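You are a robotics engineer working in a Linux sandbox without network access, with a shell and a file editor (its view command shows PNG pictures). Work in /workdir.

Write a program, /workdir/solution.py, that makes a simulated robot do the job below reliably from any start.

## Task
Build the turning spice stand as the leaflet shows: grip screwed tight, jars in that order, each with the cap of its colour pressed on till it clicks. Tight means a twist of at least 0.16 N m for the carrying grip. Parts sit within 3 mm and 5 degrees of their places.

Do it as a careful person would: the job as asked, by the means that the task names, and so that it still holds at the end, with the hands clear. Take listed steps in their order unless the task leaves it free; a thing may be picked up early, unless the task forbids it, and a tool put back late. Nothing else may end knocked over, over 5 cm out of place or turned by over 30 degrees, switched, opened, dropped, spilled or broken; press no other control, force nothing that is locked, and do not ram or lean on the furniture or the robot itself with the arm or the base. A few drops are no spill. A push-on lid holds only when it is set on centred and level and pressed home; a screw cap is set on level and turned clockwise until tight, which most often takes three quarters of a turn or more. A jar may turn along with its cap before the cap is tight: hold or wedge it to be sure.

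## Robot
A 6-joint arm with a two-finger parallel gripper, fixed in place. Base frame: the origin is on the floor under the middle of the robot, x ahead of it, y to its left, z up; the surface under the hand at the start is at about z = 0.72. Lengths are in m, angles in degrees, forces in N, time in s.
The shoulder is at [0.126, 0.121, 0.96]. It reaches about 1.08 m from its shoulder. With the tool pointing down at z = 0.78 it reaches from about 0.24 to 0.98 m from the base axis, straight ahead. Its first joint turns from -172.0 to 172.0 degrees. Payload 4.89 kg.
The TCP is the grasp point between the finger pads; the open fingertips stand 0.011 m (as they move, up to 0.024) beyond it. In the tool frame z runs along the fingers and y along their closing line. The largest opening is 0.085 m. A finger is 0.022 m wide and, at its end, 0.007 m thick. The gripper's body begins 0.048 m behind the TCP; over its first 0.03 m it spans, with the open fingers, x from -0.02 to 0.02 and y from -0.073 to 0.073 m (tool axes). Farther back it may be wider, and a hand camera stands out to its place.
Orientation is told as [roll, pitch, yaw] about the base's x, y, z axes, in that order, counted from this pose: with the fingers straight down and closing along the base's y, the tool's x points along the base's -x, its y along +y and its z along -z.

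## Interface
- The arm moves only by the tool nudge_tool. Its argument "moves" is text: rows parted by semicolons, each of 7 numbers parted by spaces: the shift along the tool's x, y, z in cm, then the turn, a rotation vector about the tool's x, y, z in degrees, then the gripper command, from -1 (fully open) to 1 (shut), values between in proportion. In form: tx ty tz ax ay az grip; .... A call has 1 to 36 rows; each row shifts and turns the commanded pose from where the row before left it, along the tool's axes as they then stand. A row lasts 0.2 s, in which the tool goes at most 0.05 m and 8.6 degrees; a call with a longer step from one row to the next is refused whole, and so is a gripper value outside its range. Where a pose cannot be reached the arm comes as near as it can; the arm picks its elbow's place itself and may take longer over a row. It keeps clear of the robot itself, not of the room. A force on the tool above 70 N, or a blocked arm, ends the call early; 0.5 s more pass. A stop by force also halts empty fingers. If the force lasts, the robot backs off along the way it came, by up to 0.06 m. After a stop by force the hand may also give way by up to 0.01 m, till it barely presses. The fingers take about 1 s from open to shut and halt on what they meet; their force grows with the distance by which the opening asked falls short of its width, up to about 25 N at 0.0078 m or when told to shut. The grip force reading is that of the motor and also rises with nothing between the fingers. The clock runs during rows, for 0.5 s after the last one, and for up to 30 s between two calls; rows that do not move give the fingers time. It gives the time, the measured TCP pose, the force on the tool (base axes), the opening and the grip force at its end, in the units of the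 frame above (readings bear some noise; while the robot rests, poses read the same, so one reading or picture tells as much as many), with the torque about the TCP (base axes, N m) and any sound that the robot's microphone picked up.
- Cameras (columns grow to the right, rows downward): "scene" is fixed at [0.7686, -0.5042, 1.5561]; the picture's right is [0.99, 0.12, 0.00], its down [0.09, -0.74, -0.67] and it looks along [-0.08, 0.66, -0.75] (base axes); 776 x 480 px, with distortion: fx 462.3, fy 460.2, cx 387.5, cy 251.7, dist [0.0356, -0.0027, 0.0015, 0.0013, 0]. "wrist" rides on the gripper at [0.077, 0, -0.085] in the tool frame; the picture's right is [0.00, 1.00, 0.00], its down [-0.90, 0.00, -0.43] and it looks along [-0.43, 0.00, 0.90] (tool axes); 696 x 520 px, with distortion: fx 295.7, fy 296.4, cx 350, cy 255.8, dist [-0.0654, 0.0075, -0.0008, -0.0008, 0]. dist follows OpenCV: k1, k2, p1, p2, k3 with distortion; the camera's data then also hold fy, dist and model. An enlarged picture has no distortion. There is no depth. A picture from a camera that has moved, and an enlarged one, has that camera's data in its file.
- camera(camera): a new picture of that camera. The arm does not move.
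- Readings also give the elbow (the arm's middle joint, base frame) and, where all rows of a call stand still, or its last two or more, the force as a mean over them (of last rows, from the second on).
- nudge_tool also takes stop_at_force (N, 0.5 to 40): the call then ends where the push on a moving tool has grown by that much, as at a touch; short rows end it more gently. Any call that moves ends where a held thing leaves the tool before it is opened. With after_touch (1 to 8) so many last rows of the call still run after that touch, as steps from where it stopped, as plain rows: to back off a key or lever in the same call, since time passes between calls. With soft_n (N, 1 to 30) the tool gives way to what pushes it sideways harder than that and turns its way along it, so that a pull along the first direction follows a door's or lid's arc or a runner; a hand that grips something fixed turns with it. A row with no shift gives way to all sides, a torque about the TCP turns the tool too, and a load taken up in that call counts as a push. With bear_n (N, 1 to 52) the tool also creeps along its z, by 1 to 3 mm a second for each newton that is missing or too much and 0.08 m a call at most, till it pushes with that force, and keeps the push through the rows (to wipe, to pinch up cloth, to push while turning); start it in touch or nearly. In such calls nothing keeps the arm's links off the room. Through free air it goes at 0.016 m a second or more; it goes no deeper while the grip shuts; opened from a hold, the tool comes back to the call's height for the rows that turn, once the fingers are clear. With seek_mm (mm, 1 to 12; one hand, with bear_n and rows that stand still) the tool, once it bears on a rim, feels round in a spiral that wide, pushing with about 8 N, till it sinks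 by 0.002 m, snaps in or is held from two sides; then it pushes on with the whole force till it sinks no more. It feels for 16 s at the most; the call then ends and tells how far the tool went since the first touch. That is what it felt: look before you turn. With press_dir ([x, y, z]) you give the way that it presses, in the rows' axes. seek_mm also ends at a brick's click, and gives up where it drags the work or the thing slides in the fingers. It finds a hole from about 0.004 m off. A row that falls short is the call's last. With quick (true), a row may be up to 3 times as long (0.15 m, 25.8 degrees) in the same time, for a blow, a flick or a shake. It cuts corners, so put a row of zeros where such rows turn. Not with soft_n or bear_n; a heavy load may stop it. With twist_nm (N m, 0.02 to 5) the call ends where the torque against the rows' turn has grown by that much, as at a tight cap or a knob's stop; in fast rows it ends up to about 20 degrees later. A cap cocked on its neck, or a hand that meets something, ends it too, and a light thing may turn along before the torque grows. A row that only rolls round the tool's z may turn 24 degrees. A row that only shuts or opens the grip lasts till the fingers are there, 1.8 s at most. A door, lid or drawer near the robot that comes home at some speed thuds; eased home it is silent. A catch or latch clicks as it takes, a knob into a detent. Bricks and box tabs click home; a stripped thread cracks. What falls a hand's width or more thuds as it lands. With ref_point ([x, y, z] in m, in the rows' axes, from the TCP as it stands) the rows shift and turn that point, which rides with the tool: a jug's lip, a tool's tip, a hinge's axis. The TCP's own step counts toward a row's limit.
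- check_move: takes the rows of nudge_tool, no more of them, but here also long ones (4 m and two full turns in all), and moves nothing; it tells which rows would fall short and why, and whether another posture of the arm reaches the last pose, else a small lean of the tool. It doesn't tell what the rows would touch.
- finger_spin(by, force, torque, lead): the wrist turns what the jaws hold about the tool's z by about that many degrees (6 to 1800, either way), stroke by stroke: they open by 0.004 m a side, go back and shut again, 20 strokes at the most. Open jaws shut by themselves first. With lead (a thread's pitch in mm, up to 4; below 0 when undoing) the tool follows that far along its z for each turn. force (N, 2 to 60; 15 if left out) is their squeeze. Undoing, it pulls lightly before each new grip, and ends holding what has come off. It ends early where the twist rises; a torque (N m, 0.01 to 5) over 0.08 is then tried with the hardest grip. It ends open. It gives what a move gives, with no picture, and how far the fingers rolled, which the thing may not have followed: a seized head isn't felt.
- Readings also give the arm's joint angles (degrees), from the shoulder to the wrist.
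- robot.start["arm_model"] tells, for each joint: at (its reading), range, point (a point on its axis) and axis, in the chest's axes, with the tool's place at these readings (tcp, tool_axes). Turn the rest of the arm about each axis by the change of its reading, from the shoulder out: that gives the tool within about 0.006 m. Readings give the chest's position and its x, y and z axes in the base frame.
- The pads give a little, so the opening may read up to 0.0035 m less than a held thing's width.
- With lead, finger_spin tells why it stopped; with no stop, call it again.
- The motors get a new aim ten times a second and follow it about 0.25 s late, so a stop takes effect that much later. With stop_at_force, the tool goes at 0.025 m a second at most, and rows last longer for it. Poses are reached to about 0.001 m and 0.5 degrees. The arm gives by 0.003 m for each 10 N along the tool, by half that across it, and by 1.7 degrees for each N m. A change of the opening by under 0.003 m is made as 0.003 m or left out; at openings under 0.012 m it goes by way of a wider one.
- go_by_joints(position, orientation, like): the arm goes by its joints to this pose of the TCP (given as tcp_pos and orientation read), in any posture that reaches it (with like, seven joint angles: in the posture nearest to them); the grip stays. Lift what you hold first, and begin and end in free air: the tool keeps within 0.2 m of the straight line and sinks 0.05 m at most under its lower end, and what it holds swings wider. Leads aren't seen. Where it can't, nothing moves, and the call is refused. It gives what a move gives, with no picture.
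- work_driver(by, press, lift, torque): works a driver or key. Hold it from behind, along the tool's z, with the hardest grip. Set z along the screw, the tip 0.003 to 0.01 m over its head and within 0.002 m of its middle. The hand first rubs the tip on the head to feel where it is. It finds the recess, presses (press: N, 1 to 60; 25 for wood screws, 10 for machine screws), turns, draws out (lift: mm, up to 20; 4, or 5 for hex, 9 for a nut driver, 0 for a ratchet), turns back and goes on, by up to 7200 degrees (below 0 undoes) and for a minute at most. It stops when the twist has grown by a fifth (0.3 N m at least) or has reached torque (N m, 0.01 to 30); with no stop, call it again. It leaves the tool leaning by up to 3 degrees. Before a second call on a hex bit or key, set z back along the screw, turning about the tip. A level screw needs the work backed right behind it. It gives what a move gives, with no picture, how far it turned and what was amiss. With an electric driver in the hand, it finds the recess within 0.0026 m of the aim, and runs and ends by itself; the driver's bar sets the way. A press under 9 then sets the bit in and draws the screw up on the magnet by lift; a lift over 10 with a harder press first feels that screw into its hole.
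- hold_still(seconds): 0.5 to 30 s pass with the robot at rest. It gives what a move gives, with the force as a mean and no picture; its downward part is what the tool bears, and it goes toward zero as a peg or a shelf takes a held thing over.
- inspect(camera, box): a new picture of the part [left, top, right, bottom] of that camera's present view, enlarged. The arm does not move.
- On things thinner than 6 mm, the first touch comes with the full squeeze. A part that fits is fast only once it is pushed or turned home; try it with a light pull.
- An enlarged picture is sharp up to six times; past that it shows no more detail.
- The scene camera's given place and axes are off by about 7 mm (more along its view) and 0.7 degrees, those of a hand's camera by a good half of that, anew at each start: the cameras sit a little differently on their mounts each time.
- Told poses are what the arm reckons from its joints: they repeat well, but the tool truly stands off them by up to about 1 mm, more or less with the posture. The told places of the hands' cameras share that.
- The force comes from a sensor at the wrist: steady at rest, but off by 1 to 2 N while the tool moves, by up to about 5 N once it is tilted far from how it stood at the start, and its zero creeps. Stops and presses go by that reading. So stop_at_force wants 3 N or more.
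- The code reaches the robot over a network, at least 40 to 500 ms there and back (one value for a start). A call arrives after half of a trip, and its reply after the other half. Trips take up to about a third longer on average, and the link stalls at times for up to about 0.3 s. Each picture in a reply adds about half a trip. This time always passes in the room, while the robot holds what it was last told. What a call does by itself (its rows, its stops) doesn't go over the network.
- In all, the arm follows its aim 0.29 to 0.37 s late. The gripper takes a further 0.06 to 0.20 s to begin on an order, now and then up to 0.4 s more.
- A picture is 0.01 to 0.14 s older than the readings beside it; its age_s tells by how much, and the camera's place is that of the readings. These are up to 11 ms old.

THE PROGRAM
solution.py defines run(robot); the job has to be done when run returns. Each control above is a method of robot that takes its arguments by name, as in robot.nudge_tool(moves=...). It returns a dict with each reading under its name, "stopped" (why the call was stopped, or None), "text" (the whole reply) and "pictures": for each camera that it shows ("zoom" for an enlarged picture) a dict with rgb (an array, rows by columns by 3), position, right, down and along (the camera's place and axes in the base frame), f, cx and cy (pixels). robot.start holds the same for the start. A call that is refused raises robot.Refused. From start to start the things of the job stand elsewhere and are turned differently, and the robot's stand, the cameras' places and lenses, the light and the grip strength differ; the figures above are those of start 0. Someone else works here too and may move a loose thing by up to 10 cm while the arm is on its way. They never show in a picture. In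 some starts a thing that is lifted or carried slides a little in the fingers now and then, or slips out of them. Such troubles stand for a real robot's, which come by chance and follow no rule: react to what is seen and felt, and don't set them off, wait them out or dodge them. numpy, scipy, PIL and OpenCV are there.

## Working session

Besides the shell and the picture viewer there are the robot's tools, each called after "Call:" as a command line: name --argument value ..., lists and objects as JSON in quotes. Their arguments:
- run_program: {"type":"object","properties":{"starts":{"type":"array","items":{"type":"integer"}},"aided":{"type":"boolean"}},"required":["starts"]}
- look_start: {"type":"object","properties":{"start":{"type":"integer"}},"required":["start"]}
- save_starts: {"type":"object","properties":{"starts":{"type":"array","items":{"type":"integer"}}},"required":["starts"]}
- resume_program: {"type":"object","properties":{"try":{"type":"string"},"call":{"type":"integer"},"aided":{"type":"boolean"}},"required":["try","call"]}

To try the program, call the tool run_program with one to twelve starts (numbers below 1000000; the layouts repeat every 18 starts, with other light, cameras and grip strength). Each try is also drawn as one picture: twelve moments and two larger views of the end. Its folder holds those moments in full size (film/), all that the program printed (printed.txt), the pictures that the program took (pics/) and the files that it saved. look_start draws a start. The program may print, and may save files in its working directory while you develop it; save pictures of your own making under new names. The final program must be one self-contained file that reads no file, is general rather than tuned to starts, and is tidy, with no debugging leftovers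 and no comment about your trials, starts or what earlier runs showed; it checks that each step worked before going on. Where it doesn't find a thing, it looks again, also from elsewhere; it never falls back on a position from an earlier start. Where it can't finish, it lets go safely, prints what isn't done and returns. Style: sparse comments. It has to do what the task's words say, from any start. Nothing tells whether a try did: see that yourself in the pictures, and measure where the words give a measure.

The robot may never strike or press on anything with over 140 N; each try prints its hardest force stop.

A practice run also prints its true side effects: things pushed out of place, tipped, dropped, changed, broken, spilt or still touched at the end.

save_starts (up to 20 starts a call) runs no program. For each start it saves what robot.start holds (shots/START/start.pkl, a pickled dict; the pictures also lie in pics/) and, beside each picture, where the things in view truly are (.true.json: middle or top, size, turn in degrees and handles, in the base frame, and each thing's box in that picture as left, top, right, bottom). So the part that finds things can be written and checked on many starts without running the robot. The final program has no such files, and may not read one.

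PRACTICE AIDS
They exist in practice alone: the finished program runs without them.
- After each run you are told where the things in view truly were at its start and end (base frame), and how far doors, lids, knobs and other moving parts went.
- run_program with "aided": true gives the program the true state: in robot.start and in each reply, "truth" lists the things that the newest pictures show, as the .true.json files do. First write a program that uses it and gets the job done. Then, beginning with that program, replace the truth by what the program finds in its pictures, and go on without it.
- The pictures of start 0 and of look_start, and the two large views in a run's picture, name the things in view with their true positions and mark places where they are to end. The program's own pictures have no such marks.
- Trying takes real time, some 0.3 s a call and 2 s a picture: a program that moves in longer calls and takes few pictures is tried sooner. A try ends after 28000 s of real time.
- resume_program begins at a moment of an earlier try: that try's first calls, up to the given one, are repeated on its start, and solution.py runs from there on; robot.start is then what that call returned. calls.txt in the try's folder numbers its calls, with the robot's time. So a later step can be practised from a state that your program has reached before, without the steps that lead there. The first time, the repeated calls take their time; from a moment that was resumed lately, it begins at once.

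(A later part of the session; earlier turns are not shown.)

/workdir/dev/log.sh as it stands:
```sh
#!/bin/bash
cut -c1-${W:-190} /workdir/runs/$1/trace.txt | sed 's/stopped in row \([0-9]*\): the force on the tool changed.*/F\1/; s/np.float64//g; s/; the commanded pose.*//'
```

```bash
cd /workdir; cp -r src bak/src3; wc -l src/*.py; W=220 dev/log.sh 010_start17 | head -150
```

```text
  141 src/a_core.py
   76 src/b_arm.py
   37 src/b_hand.py
  117 src/c_shapes.py
  156 src/d_view.py
  173 src/e_station.py
  152 src/e_tfind.py
  138 src/f_motion.py
  168 src/g_look.py
  241 src/h_handle.py
  333 src/i_job.py
 1732 total
[10 17] find_base ([537.6, 269.7, 728.0], [0.0, 0.0, 0.1], [-4.9, -0.5, 3.6, 0.3, 3.2, 5.0])
[32 70] survey ((-45.0), [-13.7, 9.8], ['lower washer [-254.3, 177.6] t0', 'ball ring [45.7, 165.8] t0', 'upper washer [-39.4, 166.1] t0', 'turntable [-398.4, -17.5] t0', 'brass collar [-300.6, 302.0] t0', 'car
[32 70] plan_grasp lower washer cost 1 rest 0 tool 0 span 0.05 open 0.066
[37 108] pick ('lower washer', True, 'score [0.87]', 'err[-0.9, 0.5, 0.1] tilt 0/0', 0.05)
[39 111] measure_held ('score [0.83, 0.83]', [0.1, 0.0, 17.5], [0.002, -0.0, -1.0], 'err[-0.4, 0.6, 0.3] tilt 0/0')
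[42 118] lower (772.0, [-0.1, 0.3, -62.0])
[47 124] seen_on_post ('lower washer', 0.3, 'score [0.65]', 'err[-0.4, 0.6, 0.3] tilt 1/0')
[47 124] The lower washer is in place.
[47 124] plan_grasp ball ring cost 1 rest 0 tool 0 span 0.05 open 0.066
[52 134] pick ('ball ring', True, 'score [0.86]', 'err[-0.7, 0.5, 0.0] tilt 0/0', 0.0496)
[54 137] measure_held ('score [0.91, 0.9]', [-0.5, 0.0, 18.8], [0.0, -0.0, -1.0], 'err[-0.7, 0.4, 0.1] tilt 0/0')
[57 144] lower (768.7, [0.2, 0.0, -65.3])
[62 150] seen_on_post ('ball ring', 0.6, 'score [0.64]', 'err[-0.4, 0.6, 0.6] tilt 0/0')
[62 150] The ball ring is in place.
[62 150] plan_grasp upper washer cost 1 rest 0 tool 0 span 0.05 open 0.066
[67 159] pick ('upper washer', True, 'score [0.89]', 'err[-0.7, 1.0, 0.1] tilt 0/0', 0.0479)
[69 163] measure_held ('score [0.86, 0.85]', [0.4, 0.0, 17.4], [-0.007, 0.0, -1.0], 'err[0.1, 0.5, 0.2] tilt 0/0')
[72 171] lower (770.5, [0.5, 0.1, -63.5])
[77 176] seen_on_post ('upper washer', 1.0, 'score [0.65]', 'err[-0.4, -0.3, 1.0] tilt 0/0')
[77 176] The upper washer is in place.
[77 176] plan_grasp turntable cost 0 rest 0 tool 0 span 0.03 open 0.046
[79 180] pick ('turntable', False, 'score [0.21]', 'err[-79.9, 11.0, -0.0] tilt 0/0', 0.0462)
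[82 189]     nudge_tool {} [0.5, 0.4, 0.1] z 0.965 out of reach, approached as far as the arm can: row 5 (row 5: the arm would meet the robot's body; short by 0.008 m and 2.0 degrees)
[82 189] Trying again: the arm did not get through: None.
[83 190]     nudge_tool {} [0.3, -0.1, 0.4] z 0.965 out of reach, approached as far as the arm can: row 1 (row 1: the arm would meet the robot's body; short by 0.038 m and 2.0 degrees)
[83 190] Trying again: the arm did not get through: None.
[84 191]     nudge_tool {} [0.4, 0.1, 0.3] z 0.9649 out of reach, approached as far as the arm can: row 1 (row 1: the arm would meet the robot's body; short by 0.041 m and 2.0 degrees)
[84 191] Trying again: the arm did not get through: None.
[85 192]     nudge_tool {} [0.3, 0.1, 0.3] z 0.965 out of reach, approached as far as the arm can: row 1 (row 1: the arm would meet the robot's body; short by 0.041 m and 2.0 degrees)
[85 192] Trying again: the arm did not get through: None.
[86 193]     nudge_tool {} [0.3, 0.4, 0.2] z 0.9649 out of reach, approached as far as the arm can: row 1 (row 1: the arm would meet the robot's body; short by 0.041 m and 2.0 degrees)
[86 193] Trying again: the arm did not get through: None.
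[87 194]     nudge_tool {} [0.2, 0.1, -0.1] z 0.965 out of reach, approached as far as the arm can: row 1 (row 1: the arm would meet the robot's body; short by 0.041 m and 2.0 degrees)
[87 194] Trying again: the arm did not get through: None.
[87 194] Stopped: the turntable could not be fitted.
[88 195]     nudge_tool {} [0.3, 0.2, 0.0] z 0.965 out of reach, approached as far as the arm can: row 1 (row 1: the arm would meet the robot's body; short by 0.041 m and 2.0 degrees)
[88 195] Stopped: the arm did not get through: None.
[88 195] Not done: turntable, brass collar, carrying grip, toothpick jar, ginger jar, thyme jar, curry jar, chilli jar, pepper jar, salt jar, blue cap, orange cap, green cap, yellow cap, red cap, black cap, white cap.
```

```bash
cd /workdir; cat src/a_core.py src/b_arm.py src/b_hand.py src/f_motion.py
```

```text
"""Builds the turning spice stand: bearing, turntable, collar, grip, jars and caps."""
import collections
import functools
import itertools

import cv2
import numpy as np
from scipy.optimize import linear_sum_assignment
from scipy.spatial.transform import Rotation

UP = np.array([0.0, 0.0, 1.0])
FINGERS_DOWN = np.diag([-1.0, 1.0, -1.0])
MAX_OPENING = 0.085


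class Trouble(Exception):
    """A step did not work."""


# ---------------------------------------------------------------- geometry

def unit(v):
    v = np.asarray(v, float)
    return v / np.maximum(np.linalg.norm(v, axis=-1, keepdims=True), 1e-12)


def norm(v):
    return float(np.linalg.norm(v))


def turn(vector):
    return cv2.Rodrigues(np.asarray(vector, float))[0]


def heading(degrees):
    return np.array([np.cos(np.radians(degrees)), np.sin(np.radians(degrees)), 0.0])


def bearing(v):
    return float(np.degrees(np.arctan2(v[1], v[0])))


def flat(v):
    return np.array([v[0], v[1], 0.0])


def at_height(p, z):
    return np.concatenate([p[..., :2], np.full_like(p[..., :1], z)], axis=-1)


def wrap(degrees):
    return (degrees + 180.0) % 360.0 - 180.0


def angle(a, b):
    return float(np.degrees(np.arccos(np.clip(unit(a) @ unit(b), -1, 1))))


def swing(a, b):
    """The smallest rotation that takes direction a to direction b."""
    axis = np.cross(a, b)
    if norm(axis) < 1e-9:
        axis = across(a)[0]
    return turn(unit(axis) * np.radians(angle(a, b)))


def across(axis):
    first = unit(np.cross(axis, UP if abs(axis[2]) < 0.8 else [1.0, 0.0, 0.0]))
    return first, np.cross(axis, first)


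def tool_axes(z, x):
    z = unit(z)
    x = unit(x - z * (x @ z))
    return np.column_stack([x, np.cross(z, x), z])


def hanging(side):
    """Fingers straight down, the camera towards the heading `side`."""
    return tool_axes(-UP, heading(side))


def finger_reach(width):
    """How far the fingertips stand beyond the TCP at this opening."""
    return float(np.sqrt(0.0571 ** 2 - (width / 2 - 0.0049) ** 2) - 0.0325)


# ---------------------------------------------------------------- arm

class Kinematics:
    """Closed-form model of the arm, with its lengths taken from the robot's own description."""

    def __init__(self, start):
        model = start["arm_model"]
        points = np.array(model["point"]) + start["chest position"]
        tcp = np.array(model["tcp"]) + start["chest position"]
        left, last = np.array(model["axis"][1]), np.array(model["axis"][6])

        def planar(v):
            return norm(v - left * (v @ left))

        self.origin = points[0]
        self.upper = planar(points[3] - points[1])
        self.fore = planar(points[4] - points[3])
        self.offset = (points[5] - points[0]) @ left
        self.link = abs((points[6] - points[5]) @ model["axis"][5])
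        self.hand = (tcp - points[5]) @ last
        self.limits = np.array(model["range"])[[0, 1, 3, 4, 5, 6]]

    def solve(self, p, z):
        """Five joint angles, the tool's axes at zero roll and the arm's joints' places; or None."""
        wrist = p - self.hand * z
        rel = wrist - self.origin
        radius = np.hypot(rel[0], rel[1])
        if radius < self.offset + 0.05:
            return None
        q1 = bearing(rel) - np.degrees(np.arcsin(self.offset / radius))
        out, left = heading(q1), heading(q1 + 90)
        link = unit(np.cross(left, z)) * -1.0
        knuckle = wrist - self.link * link
        u, h = (knuckle - self.origin) @ out, knuckle[2] - self.origin[2]
        bend = (u * u + h * h - self.upper ** 2 - self.fore ** 2) / (2 * self.upper * self.fore)
        if abs(bend) >= 1:
            return None
        q3 = np.arccos(bend)
        q2 = np.arctan2(u, h) - np.arctan2(self.fore * np.sin(q3), self.upper + self.fore * np.cos(q3))
        pitch = np.arctan2(link[2], link @ out)
        q5 = np.arccos(np.clip(z @ left, -1, 1))
        joints = np.array([q1, *np.degrees([q2, q3, q2 + q3 + pitch, q5])])
        elbow = self.origin + self.upper * (np.sin(q2) * out + np.cos(q2) * UP)
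        return joints, tool_axes(z, -link), (elbow, knuckle - self.offset * left, knuckle, wrist)

    def joints(self, p, axes, margin=4.0):
        """All six joint angles for a pose, or None where it is out of reach."""
        found = self.solve(p, axes[:, 2])
        if found is None:
            return None
        zero = found[1]
        q = np.append(found[0], np.degrees(np.arctan2(axes[:, 0] @ zero[:, 1], axes[:, 0] @ zero[:, 0])))
        inside = (q > self.limits[:, 0] + margin) & (q < self.limits[:, 1] - margin)
        return q if inside.all() and q[2] > 2 * margin else None


class Arm:
    """Moves the hand and keeps the latest readings."""

    def __init__(self, robot):
        self.robot = robot
        self.model = Kinematics(robot.start)
        self.offset = np.zeros(3)
        self.opening = MAX_OPENING
        self.note(robot.start)

    def note(self, reply):
        self.reply = reply
        self.p = np.array(reply["tcp_pos"], float) + self.offset
        self.axes = Rotation.from_euler("xyz", reply["orientation"], degrees=True).as_matrix() @ FINGERS_DOWN
        self.width = reply["gripper_width"]
        return reply

    def send(self, poses, pause=0, **options):
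        """Runs through the poses, one row each, and then stands for `pause` rows."""
        grip = 1 - 2 * np.clip(self.opening, 0, MAX_OPENING) / MAX_OPENING
        poses = list(poses)
        poses += [poses[-1] if poses else (self.p, self.axes)] * pause
        while poses:
            p, axes, rows = self.p, self.axes, []
            for q, frame in poses[:36]:
                shift = axes.T @ (q - p) * 100
                spin = Rotation.from_matrix(axes.T @ frame).as_rotvec(degrees=True)
                rows.append(" ".join(f"{v:.4f}" for v in (*shift, *spin, grip)))
                p, axes = q, frame
            poses = poses[36:]
            if self.note(self.robot.nudge_tool(moves="; ".join(rows), **options))["stopped"]:
                break
        return self.reply

    def line(self, start, goal, step):
        """Poses along a straight line, with the roll taking the way that its joint allows."""
        (p0, a0), (p1, a1) = start, goal
        ends = [self.model.joints(*pose, margin=-1.0) for pose in (start, goal)]
        if ends[0] is None or ends[1] is None:
            raise Trouble("a pose is out of reach")
        tip = Rotation.from_matrix(swing(a0[:, 2], a1[:, 2])).as_rotvec() * (angle(a0[:, 2], a1[:, 2]) > 1e-3)
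        count = max(1, int(np.ceil(norm(p1 - p0) / step)))
        while True:
            poses = []
            for s in np.arange(1, count + 1) / count:
                p = p0 + s * (p1 - p0)
                found = self.model.solve(p, turn(s * tip) @ a0[:, 2])
                if found is None:
                    raise Trouble("the way leads out of reach")
                roll = np.radians(ends[0][5] + s * (ends[1][5] - ends[0][5]))
                poses.append((p, found[1] @ turn(UP * roll)))
            frames = [a0] + [frame for _, frame in poses]
            worst = max(norm(cv2.Rodrigues(a.T @ b)[0]) for a, b in zip(frames, frames[1:]))
            if worst < np.radians(8.0):
                return poses
            count = int(count * worst / np.radians(7.8)) + 1

    def go(self, *goals, step=0.045, pause=0, **options):
        poses, start = [], (self.p, self.axes)
        for goal in goals:
            poses += poses[-1:] + self.line(start, goal, step)
            start = goal
        return self.send(poses, pause, **options)

    def set_opening(self, width):
        self.opening = width
        return self.send([], 1)

    def roll_to(self, p, axes):
        """How far the last joint has to turn for this pose, or None where that is out of reach."""
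        here, there = self.model.joints(self.p, self.axes, margin=-1.0), self.model.joints(p, axes)
        if there is None:
            return None
        return 0.0 if here is None else abs(there[5] - here[5])


def bar(start, end, thickness, xs, spacing):
    """Points on the four long edges and the ends of a bar that lies in the tool's y-z plane."""
    start, end = np.array(start), np.array(end)
    side = unit(end - start)[::-1] * [1, -1] * thickness / 2

    def steps(low, high, length):
        return np.linspace(low, high, int(np.ceil(length / spacing)) + 1)

    s, t, x = np.meshgrid(steps(0, 1, norm(end - start)), steps(-1, 1, thickness), steps(*xs, xs[1] - xs[0]))
    outer = (s % 1 == 0) | (np.abs(t) == 1) | (x == xs[0]) | (x == xs[1])
    return np.column_stack([x[outer], start + s[outer, None] * (end - start) + t[outer, None] * side])


@functools.lru_cache(maxsize=None)
def hand_parts(millimetres):
    """The hand at this opening as convex clouds of points in the tool's frame; the pads come first."""
    half, tip = millimetres / 2000, finger_reach(millimetres / 1000)
    joint, heel = (half + 0.0085, tip - 0.0445), (half + 0.0255, tip - 0.051)
    crank = (0.051 + 0.27 * half, -0.069 - 0.5 * half)
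    finger = [bar((half + 0.0037, tip), (half + 0.0037, tip - 0.038), 0.0074, (-0.011, 0.011), 0.0075),
              bar((half + 0.0098, tip - 0.006), (half + 0.0098, tip - 0.038), 0.005, (-0.008, 0.008), 0.011),
              bar((half + 0.002, tip - 0.043), (heel[0] + 0.005, heel[1]), 0.014, (-0.0135, 0.0135), 0.015),
              bar(heel, crank, 0.013, (-0.0135, 0.0135), 0.015),
              bar((joint[0] + 0.003, joint[1] + 0.004), (0.0127, -0.075), 0.013, (-0.0195, 0.0195), 0.02)]
    body = [bar((0, -0.049), (0, -0.075), 0.05, (-0.019, 0.019), 0.013),
            bar((0, -0.072), (0, -0.1), 0.13, (-0.015, 0.015), 0.03),
            bar((0, -0.072), (0, -0.115), 0.044, (-0.062, -0.03), 0.022),
            bar((0, -0.079), (0, -0.118), 0.032, (0.063, 0.104), 0.02)]
    t, z = np.meshgrid(np.radians(np.arange(0, 360, 24)), np.linspace(-0.072, -0.19, 7))
    barrel = np.column_stack([0.039 * np.cos(t.ravel()), 0.041 * np.sin(t.ravel()), z.ravel()])
    return [part * [1, sign, 1] for part in finger for sign in (1, -1)] + body + [barrel]


def hand_points(opening):
    return np.vstack(hand_parts(round(opening * 1000)))


# ---------------------------------------------------------------- free ways

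CAMERA = np.array([0.077, 0.0, -0.085])
SIGHT = unit([-0.14, 0.0, 1.0])


class Cell:
    """The robot in its station: what is where, what the hand holds, and which ways are free."""

    def __init__(self, robot):
        self.robot, self.arm = robot, Arm(robot)
        self.station = None
        self.mount, self.gain = np.zeros(6), None
        self.wide = View(robot.start["pictures"]["wrist"])
        self.wide_pose = self.arm.p, self.arm.axes
        self.things = []
        self.carried = self.held = self.span = None

    def obstacles(self, *but):
        return [thing for thing in self.things if thing.foot is not None and thing not in but]

    def arm_spheres(self, p, axes):
        found = self.arm.model.solve(p, axes[:, 2])
        if found is None:
            return None
        elbow, fore, knuckle, wrist = found[2]
        left, link = unit(knuckle - fore), unit(wrist - knuckle)
        runs = [(elbow, fore, 8), (fore - 0.02 * left, knuckle, 4), (knuckle - 0.02 * link, wrist, 4),
                (wrist - 0.02 * axes[:, 2], wrist + 0.04 * axes[:, 2], 3), (elbow, elbow + 0.16 * left, 3)]
        return np.vstack([np.linspace(*run) for run in runs])

    def room(self, poses, points, things):
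        """The clearance of the arm and of these points of the hand at each pose."""
        spheres = [self.arm_spheres(*pose) for pose in poses]
        if any(centres is None for centres in spheres):
            return np.full(len(poses), -1.0)
        hand = np.array([p + points @ axes.T for p, axes in poses])
        return np.minimum(self.station.distance(hand, things, upward=3).min(axis=1),
                          self.station.distance(np.array(spheres), things).min(axis=1) - 0.058)

    def load_points(self):
        points = hand_points(self.arm.width if self.held else self.arm.opening)
        return np.vstack([points, self.held.skin()]) if self.held else points

    def within_reach(self, p, axes):
        """The nearest place to p, towards the robot, that the hand gets to."""
        for back in np.arange(0, 0.5, 0.02):
            q = p - back * unit(flat(p))
            if self.arm.model.joints(q, axes, margin=5.0) is not None:
                return q
        return p

    def ways_out(self, pose, level):
        """Corners that lead from a pose back along the fingers, up over the level and away from the leaflet."""
        p, axes = pose
        ways = {}
        for back, lift, ahead in itertools.product((0, 0.05), (0, 0.04, 0.08, 0.14, 0.22), (0, 0.12, 0.24)):
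            places = [p, p - back * axes[:, 2]]
            places.append(self.within_reach(at_height(places[-1], max(places[-1][2], level + lift)), axes))
            places.append(self.within_reach(places[-1] - ahead * self.station.axes[1], axes))
            places = places[:1] + [b for a, b in zip(places, places[1:]) if norm(b - a) > 0.001]
            ways[np.round(places, 4).tobytes()] = [(q, axes) for q in places]
        return list(ways.values())

    def route(self, goal):
        """Corners of a short, free way from here to the goal, or None."""
        start = self.arm.p, self.arm.axes
        points, things = self.load_points(), self.obstacles()
        ends = list(zip((start[0], goal[0]), self.room([start, goal], points, things)))
        if ends[1][1] <= 0:
            return None
        level = BOARD_Z + JAR.height + 0.016 + max(-(points @ axes[2]).min() for _, axes in (start, goal))
        front = at_height(self.station.place(0, -0.17, 0), level + 0.12)
        ways = [[start, goal]] if norm(goal[0] - start[0]) < 0.03 else []
        ways += [out + middle + back[::-1] for out in self.ways_out(start, level) for back in self.ways_out(goal, level)
                 for middle in ([], [(front, hanging(bearing(front) + 90))])]
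        ways.sort(key=lambda way: sum(norm(b[0] - a[0]) + 0.03 for a, b in zip(way, way[1:])))
        known = {}

        def clearance(a, b):
            """The least room on a leg; near the two ends it need only be as much as they have."""
            key = np.round([*a[0], *b[0], *a[1][0], *b[1][0]], 4).tobytes()
            if key not in known:
                try:
                    poses = self.arm.line(a, b, 0.015)
                    room, places = self.room(poses, points, things), np.array([p for p, _ in poses])
                    needed = np.min([0.1 * np.linalg.norm(places - p, axis=1) + own - 0.0015 for p, own in ends], axis=0)
                    known[key] = np.where(room > needed, 1.0, room).min()
                except Trouble:
                    known[key] = -1.0
            return known[key]

        for margin in (0.012, 0.005, 0.001):
            for way in ways:
                legs = sorted(zip(way, way[1:]), key=lambda leg: leg[0][1] is not leg[1][1])
                if all(clearance(*leg) > margin for leg in legs):
                    return way[1:]
        return None

    def travel(self, p, axes):
        way = self.route((p, axes))
        if way is None:
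            raise Trouble("no free way")
        reply = self.arm.go(*way, pause=1)
        if reply["stopped"] or norm(self.arm.p - p) > 0.01:
            raise Trouble(f"the arm did not get through: {reply['stopped']}")

    def take(self, reply, name):
        hand = self.arm.p, self.arm.axes, self.arm.width
        return View(reply["pictures"][name], hand, self.mount, self.gain, self.arm.offset)

    def vantage(self, target, offset, side=None):
        """A free pose with the camera near `target + offset`, looking at the target."""
        points, things = self.load_points(), self.obstacles()
        side = bearing(self.arm.axes[:, 0]) if side is None else side
        homeward = unit(flat(self.station.place(0, -0.5, 0) - target))
        for shift, roll in itertools.product(np.arange(0, 1.3, 0.15), (0, 180, 30, -30, 150, -150, 60, -60, 90, -90)):
            sight = -unit(offset + shift * norm(offset) * homeward)
            axes = tool_axes(sight, heading(side + roll)) @ swing(SIGHT, UP)
            p = target - sight * norm(offset) - axes @ CAMERA
            if self.arm.model.joints(p, axes, margin=6.0) is not None and self.room([(p, axes)], points, things)[0] > 0.02:
                return p, axes
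        raise Trouble("no place to look from")

    def look(self):
        return self.take(self.robot.camera(camera="wrist"), "wrist")

    def look_closely(self, point, radius):
        """An enlarged picture of the hand's camera round this point."""
        p, axes = self.wide_pose
        point = p + axes @ (self.arm.axes.T @ (point - self.arm.p) - self.mount[:3])
        half = max(radius * self.wide.scale(point), self.wide.size[1] / 12) * self.wide.size / self.wide.size[1]
        half = np.minimum(half, self.wide.size / 2)
        centre = np.clip(self.wide.project(point), half, self.wide.size - half)
        box = [int(v) for v in (*(centre - half), *(centre + half))]
        return self.take(self.robot.inspect(camera="wrist", box=box), "zoom")
```

```bash
cd /workdir; cat src/c_shapes.py src/d_view.py src/e_station.py
```

```text
# ---------------------------------------------------------------- parts

class Shape:
    """A turned part. Lengths are given in mm, as (radius, height over its foot).

    `rings` are its visible edges, `paint` its coloured zones and `hull` cylinders that enclose it.
    `holds` are ways to grip it: the height of the contact and how far the fingertips go past that."""

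    def __init__(self, outline, rings, paint=(), hull=None, bore=0, perch=0, poses=(UP,), width=0, holds=()):
        self.outline, self.rings, self.holds = (np.array(a, float) / 1000 for a in (outline, rings, holds))
        self.paint = [(low / 1000, high / 1000, colour) for low, high, colour in paint]
        self.bore, self.perch, self.width, self.poses = bore / 1000, perch / 1000, width / 1000, poses
        self.radius, self.height = self.outline.max(axis=0)
        self.size = np.hypot(self.radius, self.height / 2)
        self.reversible = len(outline) == 2
        self.hull = np.array(hull, float) / 1000 if hull else np.array([(self.radius, 0.0, self.height)])

    def radius_at(self, h):
        return np.interp(h, self.outline[:, 1], self.outline[:, 0], left=-1.0, right=-1.0)

    def in_sight(self, points, eye):
        steps = np.geomspace(0.0004, 2.2 * max(self.radius, self.height / 2), 22)
        ray = points[:, None] + unit(eye - points)[:, None] * steps[:, None]
        inside = np.hypot(ray[..., 0], ray[..., 1]) < self.radius_at(ray[..., 2]) - 0.00005
        return ~(inside & (ray[..., 2] > 5e-5) & (ray[..., 2] < self.height - 5e-5)).any(axis=1)

    def edges(self, eye, spacing):
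        """Points and tangents of the edges seen from `eye`, all in the part's own frame."""
        points, tangents = [], []
        for r, h in self.rings:
            t = np.linspace(0, 2 * np.pi, int(np.clip(2 * np.pi * r / spacing, 8, 120)), endpoint=False)
            points.append(np.column_stack([r * np.cos(t), r * np.sin(t), np.full(len(t), h)]))
            tangents.append(np.column_stack([-np.sin(t), np.cos(t), 0 * t]))
        for (r0, h0), (r1, h1) in zip(self.outline, self.outline[1:]):
            if h1 - h0 < 0.003:
                continue
            graze = (r0 + (r1 - r0) / (h1 - h0) * (eye[2] - h0)) / max(np.hypot(eye[0], eye[1]), 1e-6)
            if abs(graze) < 1:
                count = int(np.clip((h1 - h0) / spacing, 2, 40))
                s = (np.arange(count)[:, None] + 0.5) / count
                for t in np.arctan2(eye[1], eye[0]) + np.arccos(graze) * np.array([-1, 1]):
                    a, b = (np.array([r * np.cos(t), r * np.sin(t), h]) for r, h in ((r0, h0), (r1, h1)))
                    points.append(a + s * (b - a))
                    tangents.append(np.tile(unit(b - a), (count, 1)))
        points, tangents = np.vstack(points), np.vstack(tangents)
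        seen = self.in_sight(points, eye)
        return points[seen], tangents[seen]


LYING = [heading(side) for side in range(0, 360, 20)]
LEANING = [unit(2 * UP + heading(side)) for side in range(0, 360, 60)]
BASE = Shape([(80, 0), (80, 8.4), (78, 9.4), (6, 14.4), (6, 88), (4, 89.5), (4, 104.5), (3, 105.5)],
             [(80, 0.9), (79.8, 8.4), (6, 88), (3, 105.5)], hull=[(80, 0, 11), (45, 0, 15), (6, 0, 106)])
WASHER = Shape([(25, 0), (25, 4)], [(25, 0.5), (25, 3.5), (24.5, 4), (6.5, 4), (6.5, 0)], [(0, 4, "steel")],
               bore=6.5, perch=12, poses=[UP, *LEANING], width=50, holds=[(2, 6), (2, 1.2)])
BALL_RING = Shape([(25, 0), (25, 6)], [(25, 0.5), (25, 5.5), (24.5, 6), (6.5, 6), (6.5, 0)], [(0, 6, "brass")],
                  bore=6.5, perch=12, poses=[UP, *LEANING], width=50, holds=[(3, 6), (3, 2.2)])
TURNTABLE = Shape([(100, 0), (100, 8), (15, 8.01), (15, 40)],
                  [(100, 0.5), (100, 7.6), (15, 8.01), (14.8, 39.8), (6.5, 40), (6.5, 0)], [(0, 40, "grey")],
                  hull=[(100, 0, 8), (15, 0, 40)], bore=6.5, width=30, holds=[(25, 10), (28, 6)])
POCKET = Shape([(25.5, 0), (25.5, 8.3)], [(25.5, 0), (25.5, 8.3), (22.1, 8.3)], [(0, 9, "grey")], bore=22)
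COLLAR = Shape([(13, 0), (13, 16)], [(13, 0.5), (13, 15.5), (12.5, 16), (6.5, 16), (6.5, 0)], [(0, 16, "brass")],
               bore=6.5, poses=[UP, *LEANING, *LYING[:9]], width=26,
               holds=[(8, 5), (9, 2), (12.5, 2.5), (3.5, 2.5)])
GRIP = Shape([(13, 0), (13, 17.8), (12.5, 17.81), (11, 26), (14.6, 43), (15, 69.5), (9, 78)],
             [(13, 0.2), (13, 17.8), (15, 69.5), (9, 78), (5.2, 0)], [(0, 18, "brass"), (18, 78, "brown")],
             hull=[(13, 0, 34), (15, 34, 78)], bore=4, poses=[UP, *LYING],
             width=29.5, holds=[(55, 15), (54, 7), (52, 3.5)])
JAR = Shape([(19.6, 1.5), (19.6, 24), (21, 24.01), (21, 44), (21, 49.5), (17, 50), (17, 58.5), (16, 60)],
            [(19.6, 1.5), (21.1, 24), (21.1, 44), (17, 50.5), (17, 58.7), (16, 60), (1.9, 60)],
            [(24, 44, "own"), (51, 60, "own")], hull=[(21, 0, 50), (17, 0, 60)], poses=[UP, -UP, *LYING],
            width=42, holds=[(38, 8), (40, 3.5), (24, 6), (12, 6)])
CAP = Shape([(21, 0), (21, 14.3), (19.5, 16)], [(21, 0.3), (21, 14.3), (19.5, 16), (17.5, 0)], [(0, 16, "own")],
            poses=[UP, -UP, *LEANING, *LYING], width=42, holds=[(8, 5), (9, 2), (12.5, 2.5), (3.5, 2.5)])

TABLE_Z, BOARD_Z, STACK_Z, DECK_Z, POST_TOP = 0.720, 0.728, 0.746, 0.768, 0.834
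PITCH, CAP_SEAT = 0.073, 0.052  # the pockets' distance from the post; a cap's foot over that of its jar


class Thing:
    """A part and where it is: the middle of its foot and the direction of its axis."""

    def __init__(self, name, shape, colour=None, foot=None, axis=UP):
        self.name, self.shape, self.colour = name, shape, colour
        self.foot, self.axis = foot, axis
        self.built = False

    def point(self, h):
        return self.foot + h * self.axis

    @property
    def middle(self):
        return self.point(self.shape.height / 2)

    @property
    def tilt(self):
        return angle(self.axis, UP)

    def moved(self, foot, axis):
        return Thing(self.name, self.shape, self.colour, np.array(foot, float), unit(axis))

    def skin(self):
        """Points on the rims of the thing's hull."""
        first, second = across(self.axis)
        rims = []
        for radius, low, high in self.shape.hull:
            t = np.linspace(0, 2 * np.pi, int(12 + 300 * radius), endpoint=False)[:, None]
            ring = radius * (np.cos(t) * first + np.sin(t) * second)
            rims += [self.point(h) + ring for h in np.linspace(low, high, int((high - low) / 0.02) + 2)]
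        return np.vstack(rims)

    def edges(self, eye, spacing):
        frame = np.column_stack([*across(self.axis), self.axis])
        points, tangents = self.shape.edges(frame.T @ (eye - self.foot), spacing)
        return self.foot + points @ frame.T, tangents @ frame.T


# ---------------------------------------------------------------- pictures

class View:
    """A picture without distortion. `hand` is the tool's pose and opening if it rides on the hand."""

    def __init__(self, picture, hand=None, mount=None, gain=None, offset=0.0):
        self.lens = np.array([[picture["f"], 0, picture["cx"]],
                              [0, picture.get("fy", picture["f"]), picture["cy"]], [0, 0, 1.0]])
        self.distortion = np.array(picture.get("dist", np.zeros(5)), float)
        image = np.asarray(picture["rgb"], np.float32)
        self.size = np.array(image.shape[1::-1])
        self.image = cv2.undistort(image, self.lens, self.distortion) if self.distortion.any() else image
        u, _, v = np.linalg.svd(np.array([picture["right"], picture["down"], picture["along"]], float))
        self.told = np.array(picture["position"], float) + offset, u @ v
        self.hand, self.gain = hand, gain
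        self.place(np.zeros(6) if mount is None else mount)
        self.free = np.zeros(image.shape[:2], np.uint8)
        self.free[3:-3, 3:-3] = 1
        self.maps = {}
        if hand is not None:
            self.hide_hand()

    def place(self, mount):
        """Corrects the told camera pose by a shift and a turn in the tool's axes."""
        self.eye, self.axes = self.told
        if self.hand is not None:
            tool = self.hand[1]
            self.eye = self.eye + tool @ mount[:3]
            self.axes = self.axes @ turn(tool @ mount[3:]).T

    def hide(self, points, grow=3):
        ahead = points[(points - self.eye) @ self.axes[2] > 0.008]
        if len(ahead) > 2:
            hull = cv2.convexHull(self.project(ahead).clip(-9000, 9000).astype(np.int32))
            cv2.fillConvexPoly(self.free, hull, 0)
            cv2.polylines(self.free, [hull], True, 0, grow)

    def hide_hand(self):
        p, axes, opening = self.hand
        parts = hand_parts(round(opening * 1000))
        for part in parts[:-2] + parts[-1:]:
            self.hide(p + part @ axes.T, 5)

    def project(self, points):
        c = (points - self.eye) @ (self.lens @ self.axes).T
        return c[..., :2] / np.maximum(c[..., 2:], 1e-3)

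    def scale(self, point):
        """Pixels per metre at this point."""
        return self.lens[0, 0] / max((point - self.eye) @ self.axes[2], 0.02)

    def sample(self, image, pixels):
        rows = pixels.reshape(len(pixels), -1, 2).astype(np.float32)
        values = cv2.remap(image, rows, None, cv2.INTER_LINEAR)
        return values.reshape(pixels.shape[:-1] + image.shape[2:])

    def index(self, pixels):
        return tuple(np.clip(pixels[..., i] + 0.5, 0, self.size[i] - 1).astype(int) for i in (1, 0))

    def shows(self, pixels):
        return self.free[self.index(pixels)] > 0

    def match_edges(self, points, tangents, reach):
        """For each model point: how far off the nearest picture edge lies (m), along which way, how clearly."""
        pixels = self.project(points)
        along = unit(self.project(points + 1e-4 * tangents) - pixels)
        normal = along[:, ::-1] * [1, -1]
        scale = self.scale(points.mean(axis=0))
        span = max(reach * scale, 1.5)
        stride = max(0.5, span / 12)
        offsets = np.arange(-int(span / stride) - 3, int(span / stride) + 4) * stride
        grid = pixels[:, None] + offsets[:, None] * normal[:, None]
        blur = round(max(0.6, 0.8 * stride), 1)
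        if blur not in self.maps:
            self.maps[blur] = cv2.GaussianBlur(np.sqrt(self.image + 8) * 20, (0, 0), blur)
        profile = sum(self.sample(self.maps[blur], grid + k * along[:, None]) for k in (-1.5, 0, 1.5)) / 3
        slope = np.linalg.norm(profile[:, 2:] - profile[:, :-2], axis=2) / (2 * stride) * (blur + 0.6)
        left, mid, right = slope[:, :-2], slope[:, 1:-1], slope[:, 2:]
        merit = np.sqrt(mid) * ((mid >= left) & (mid > right)) * np.exp(-(offsets[2:-2] / span) ** 2 * 1.5)
        pick = np.arange(len(points)), merit.argmax(axis=1)
        bend = np.minimum(left[pick] - 2 * mid[pick] + right[pick], -1e-6)
        found = offsets[2:-2][pick[1]] + stride * np.clip((left[pick] - right[pick]) / (2 * bend), -0.5, 0.5)
        clear = mid[pick] ** 2 / (mid[pick] ** 2 + 4.0 ** 2) * (merit[pick] > 0)
        way = np.stack([((self.project(points + 1e-5 * e) - pixels) * normal).sum(axis=1) for e in np.eye(3)], 1) / 1e-5
        gain = np.linalg.norm(way, axis=1)
        return found / gain, way / gain[:, None], clear, self.shows(grid[:, [0, len(offsets) // 2, -1]]).all(axis=1)


def fit(things, views, reaches, pull=None, mount=None):
    """Moves the things (and the camera's mount, if given) until their edges lie on those of the pictures.

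    `pull` gives a thing's priors as rows (six weights for its shift and turn, wanted change).
    Returns, for each thing, the share of its edges that was found in place."""
    size = 6 * len(things) + 6
    for reach in reaches:
        rows, wanted = [np.eye(size) * np.tile([20.0, 20, 20, 1, 1, 1], len(things) + 1)], [np.zeros(size)]
        hits = np.zeros((len(things), 2))
        for (i, thing), view in itertools.product(enumerate(things), views):
            scale = view.scale(thing.middle)
            points, tangents = thing.edges(view.eye, max(0.001, 3 / scale))
            keep = view.shows(view.project(points))
            if keep.sum() < 6:
                continue
            points = points[keep]
            off, way, clear, seen = view.match_edges(points, tangents[keep], reach)
            spread = max(0.35 * reach, 0.45 / scale)
            weight = seen * np.sqrt(clear) / (1 + (off / spread) ** 2) / (3 * spread)
            block = np.zeros((len(points), size))
            block[:, 6 * i:6 * i + 6] = np.hstack([way, np.cross(points - thing.middle, way)])
            if mount is not None:
                block[:, -6:] = -np.hstack([way @ view.hand[1], np.cross(points - view.eye, way) @ view.hand[1]])
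            rows.append(block * weight[:, None])
            wanted.append(off * weight)
            hits[i] += (seen * clear * (np.abs(off) < max(0.0004, 0.8 / scale))).sum(), seen.sum()
        for i, thing in enumerate(things):
            for weights, change in (pull(thing) if pull else []) + [(np.append([0, 0, 0], thing.axis * 1e4), 0.0)]:
                rows.append(np.zeros((1, size)))
                rows[-1][0, 6 * i:6 * i + 6] = weights
                wanted.append([change])
        step = np.linalg.lstsq(np.vstack(rows), np.concatenate(wanted), rcond=None)[0].reshape(-1, 6)
        for thing, change in zip(things, step):
            middle, thing.axis = thing.middle + change[:3], turn(change[3:]) @ thing.axis
            thing.foot = middle - thing.axis * thing.shape.height / 2
        if mount is not None:
            mount += step[-1]
            for view in views:
                view.place(mount)
    return hits[:, 0] / np.maximum(hits[:, 1], 12)


def keep_at(thing, direction, value, spread):
    """Prior: the thing's middle lies at `value` along the direction."""
    return np.append(direction, [0, 0, 0]) / spread, (value - thing.middle @ direction) / spread


def keep_square(thing, direction, spread):
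    """Prior: the thing's axis is at right angles to the direction."""
    return np.append([0, 0, 0], np.cross(thing.axis, direction)) / spread, -(thing.axis @ direction) / spread


def keep_upright(thing, spread=1e-4):
    return [keep_square(thing, direction, spread) for direction in np.eye(3)[:2]]


def standing(thing):
    """Priors for a thing that is known to stand upright at its present height."""
    height = thing.middle[2]
    return lambda t: keep_upright(t) + [keep_at(t, UP, height, 0.0001)]


def staying(thing, shift, lean, way=UP):
    """Priors that hold a thing near its present direction, and near its present place along this way."""
    value, directions = thing.middle @ way, across(thing.axis)
    return lambda t: [keep_at(t, way, value, shift)] + [keep_square(t, direction, lean) for direction in directions]


# ---------------------------------------------------------------- the work place

# Outlines as (x from, x to, y from, y to), measured from the post: x along the board, y towards the leaflet.
BOARD = (-0.490, 0.430, -0.105, 0.225)
TABLE = (-0.625, 0.565, -0.355, 0.428)
LEAFLET = (-0.2415, 0.1815, 0.230, 0.428)
LEAFLET_LEAN, LEAFLET_TOP = 0.566, 0.99
WALLS = (-0.63, 0.435)
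PEGS = ((-0.040, 0.160), (0.045, 0.160), (-0.255, 0.173))
PEG = Shape([(12, 0), (12, 12), (4.5, 12.01), (4.5, 20)], [(12, 12)], hull=[(12, 0, 12), (4.5, 0, 20)])


def card_at(z):
    return LEAFLET[2] + LEAFLET_LEAN * (z - TABLE_Z - 0.004), z


def outside(xy, outline):
    """Signed distance to a rectangle."""
    x = np.maximum(outline[0] - xy[..., 0], xy[..., 0] - outline[1])
    y = np.maximum(outline[2] - xy[..., 1], xy[..., 1] - outline[3])
    return corner_distance(x, y)


def corner_distance(a, b):
    return np.hypot(np.maximum(a, 0), np.maximum(b, 0)) + np.minimum(np.maximum(a, b), 0)


def distance_to(thing, points):
    rel = points - thing.foot
    h = rel @ thing.axis
    r = np.sqrt(np.maximum((rel * rel).sum(axis=-1) - h * h, 0))
    return np.min([corner_distance(r - radius, np.maximum(low - h, h - high))
                   for radius, low, high in thing.shape.hull], axis=0)


class Plan:
    """Level axes that are turned by `yaw` about an origin."""

    def __init__(self, origin, yaw):
        self.origin, self.yaw = origin, yaw

    @property
    def axes(self):
        return np.array([heading(self.yaw), heading(self.yaw + 90)])

    def local(self, points):
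        return (points - self.origin) @ self.axes.T

    def place(self, x, y, z):
        return at_height(self.origin + np.array([x, y]) @ self.axes, z)


class Station(Plan):
    """The table with its board, base and leaflet."""

    def __init__(self, post, yaw):
        super().__init__(at_height(post, BOARD_Z), yaw)
        self.base = Thing("base", BASE, foot=self.origin)
        self.leaflet, self.doubt = Plan(self.origin, yaw), 0.1

    def floor(self, points):
        return np.where(outside(self.local(points), BOARD) < 0, BOARD_Z, TABLE_Z)

    def pegs(self):
        return [Thing("peg", PEG, foot=self.place(*xy, BOARD_Z)) for xy in PEGS]

    def leaflet_corners(self):
        return np.array([self.leaflet.place(x, y, z) for x in LEAFLET[:2]
                         for y, z in (card_at(TABLE_Z), card_at(LEAFLET_TOP), (LEAFLET[3], TABLE_Z))])

    def wall_distance(self, points):
        """How far each point is from the walls and the leaflet."""
        xy, own, z = self.local(points), self.leaflet.local(points), points[..., 2]
        front = (card_at(z)[0] - own[..., 1]) / np.hypot(1, LEAFLET_LEAN)
        beside = np.maximum(LEAFLET[0] - own[..., 0], own[..., 0] - LEAFLET[1]) - self.doubt
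        leaflet = corner_distance(corner_distance(front, beside), z - LEAFLET_TOP)
        return np.min([leaflet, xy[..., 0] - WALLS[0], WALLS[1] - xy[..., 1]], axis=0)

    def distance(self, points, things=(), upward=1):
        """How far each point is from the furniture and the given things; `upward` weighs the heights."""
        xy, z = self.local(points), points[..., 2]
        parts = [upward * (z - TABLE_Z), corner_distance(outside(xy, BOARD), upward * (z - BOARD_Z)),
                 self.wall_distance(points)]
        low, high = points.reshape(-1, 3).min(axis=0), points.reshape(-1, 3).max(axis=0)
        for thing in (self.base, *self.pegs(), *things):
            near = thing.shape.size + 0.07
            if (thing.middle > low - near).all() and (thing.middle < high + near).all():
                parts.append(distance_to(thing, points))
        return np.min(parts, axis=0)


def from_above(view, image, centre, half, cell, z):
    """The image laid out on the level z round a centre, and where the view covers that."""
    steps = np.arange(-round(half / cell), round(half / cell) + 1) * cell
    x, y = np.meshgrid(centre[0] + steps, centre[1] + steps)
    points = np.stack([x, y, np.full_like(x, z)], axis=-1)
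    pixels = view.project(points)
    return view.sample(image, pixels), view.shows(pixels), points


def find_station(view, centre, spread, yaws, cell):
    """Matches the pattern of wooden board, dark base and plain table."""
    image = cv2.GaussianBlur(view.image, (0, 0), 1.0)
    warmth = np.clip((image[..., 0] - image[..., 2]) / (image.sum(axis=2) + 60), 0, 0.3)
    half = 0.66
    seen, covered, points = from_above(view, warmth, centre, spread + half, cell, BOARD_Z)
    covered = covered.astype(np.float32)
    seen = seen * covered
    size = round(half / cell)
    grid = np.stack([*np.meshgrid(*[np.arange(-size, size + 1) * cell] * 2), np.zeros([2 * size + 1] * 2)], axis=-1)
    best = (-1.0, None)
    for yaw in yaws:
        xy = Plan(np.zeros(3), yaw).local(grid)
        radius = np.hypot(xy[..., 0], xy[..., 1])
        weight = (outside(xy, BOARD) < 0.09) * (xy[..., 1] < BOARD[3]) * np.where(radius < 0.11, 3.0, 1.0)
        wood = (outside(xy, BOARD) < 0) * (radius > BASE.radius) * weight
        n, w, s, ss, sw = (cv2.matchTemplate(a, b.astype(np.float32), cv2.TM_CCORR) for a, b in (
            (covered, weight), (covered, wood), (seen, weight), (seen * seen, weight), (seen, wood)))
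        n = np.maximum(n, 1)
        match = (sw - s * w / n) / np.sqrt(np.maximum((ss - s * s / n) * (w - w * w / n), 1e-3))
        match *= np.minimum(1, n / (0.35 * weight.sum()))
        row, column = np.unravel_index(match.argmax(), match.shape)
        if match[row, column] > best[0]:
            best = float(match[row, column]), Station(points[row + size, column + size], yaw)
    return best[1]


def fit_yaw(station, views):
    """Turns the station about its post until the board's outline lies on that of the pictures."""
    corners = np.array([(BOARD[i], BOARD[j]) for i, j in ((0, 3), (0, 2), (1, 2), (1, 3))])
    s = np.linspace(0.03, 0.97, 60)[:, None]
    for reach in (0.02, 0.012, 0.006, 0.004):
        moment = weight = 0.0
        for view, (a, b) in itertools.product(views, zip(corners, corners[1:])):
            points = np.array([station.place(*xy, BOARD_Z) for xy in a + s * (b - a)])
            points = points[view.shows(view.project(points))]
            if len(points) > 5:
                along = np.tile(unit((b - a) @ station.axes), (len(points), 1))
                off, way, clear, seen = view.match_edges(points, along, reach)
                lever = np.cross(points - station.base.foot, way)[:, 2]
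                trust = seen * clear / (1 + (off / (0.4 * reach)) ** 2)
                moment, weight = moment + (trust * lever * off).sum(), weight + (trust * lever ** 2).sum()
        station.yaw += np.degrees(moment / max(weight, 0.01))


def find_leaflet(station, views):
    """Places the leaflet by the side edges of its dark floor and the foot of its bright card."""

    def brightening(a, b, shifts, views):
        total = np.zeros(len(shifts))
        for view in views:
            pixels = view.project(np.linspace(a, b, 40) + shifts[:, None])
            level, seen = np.log(view.sample(view.image, pixels)[..., 2] + 5), view.shows(pixels)
            total[1:-1] += ((level[2:] - level[:-2]).clip(-0.15, 0.15) * seen[2:] * seen[:-2]).sum(axis=1)
        return total

    options = []
    for yaw in station.yaw + np.arange(-5, 5.1, 0.4):
        plan = Plan(station.origin, yaw)
        plan.origin = plan.origin + station.place(0, LEAFLET[2], 0) - plan.place(0, LEAFLET[2], 0)
        shifts = np.outer(np.arange(-0.15, 0.15, 0.001), plan.axes[0])
        left, right = (sign * brightening(plan.place(x, 0.3, 0.7215), plan.place(x, 0.4, 0.7215), shifts,
                                          [view for view in views if sign * (plan.local(view.eye)[0] - x) > 0.06])
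                       for x, sign in zip(LEAFLET, (-1, 1)))
        sides = np.sqrt(left.clip(0) * right.clip(0))
        plan.origin = plan.origin + shifts[sides.argmax()]
        shifts = np.outer(np.arange(-0.02, 0.03, 0.001), plan.axes[1])
        front = brightening(*(plan.place(x, LEAFLET[2], 0.7245) for x in LEAFLET[:2]), shifts, views)
        plan.origin = plan.origin + shifts[front.argmax()]
        options.append((sides.max() + front.max(), plan))
    station.leaflet, station.doubt = max(options, key=lambda option: option[0])[1], 0.0
```

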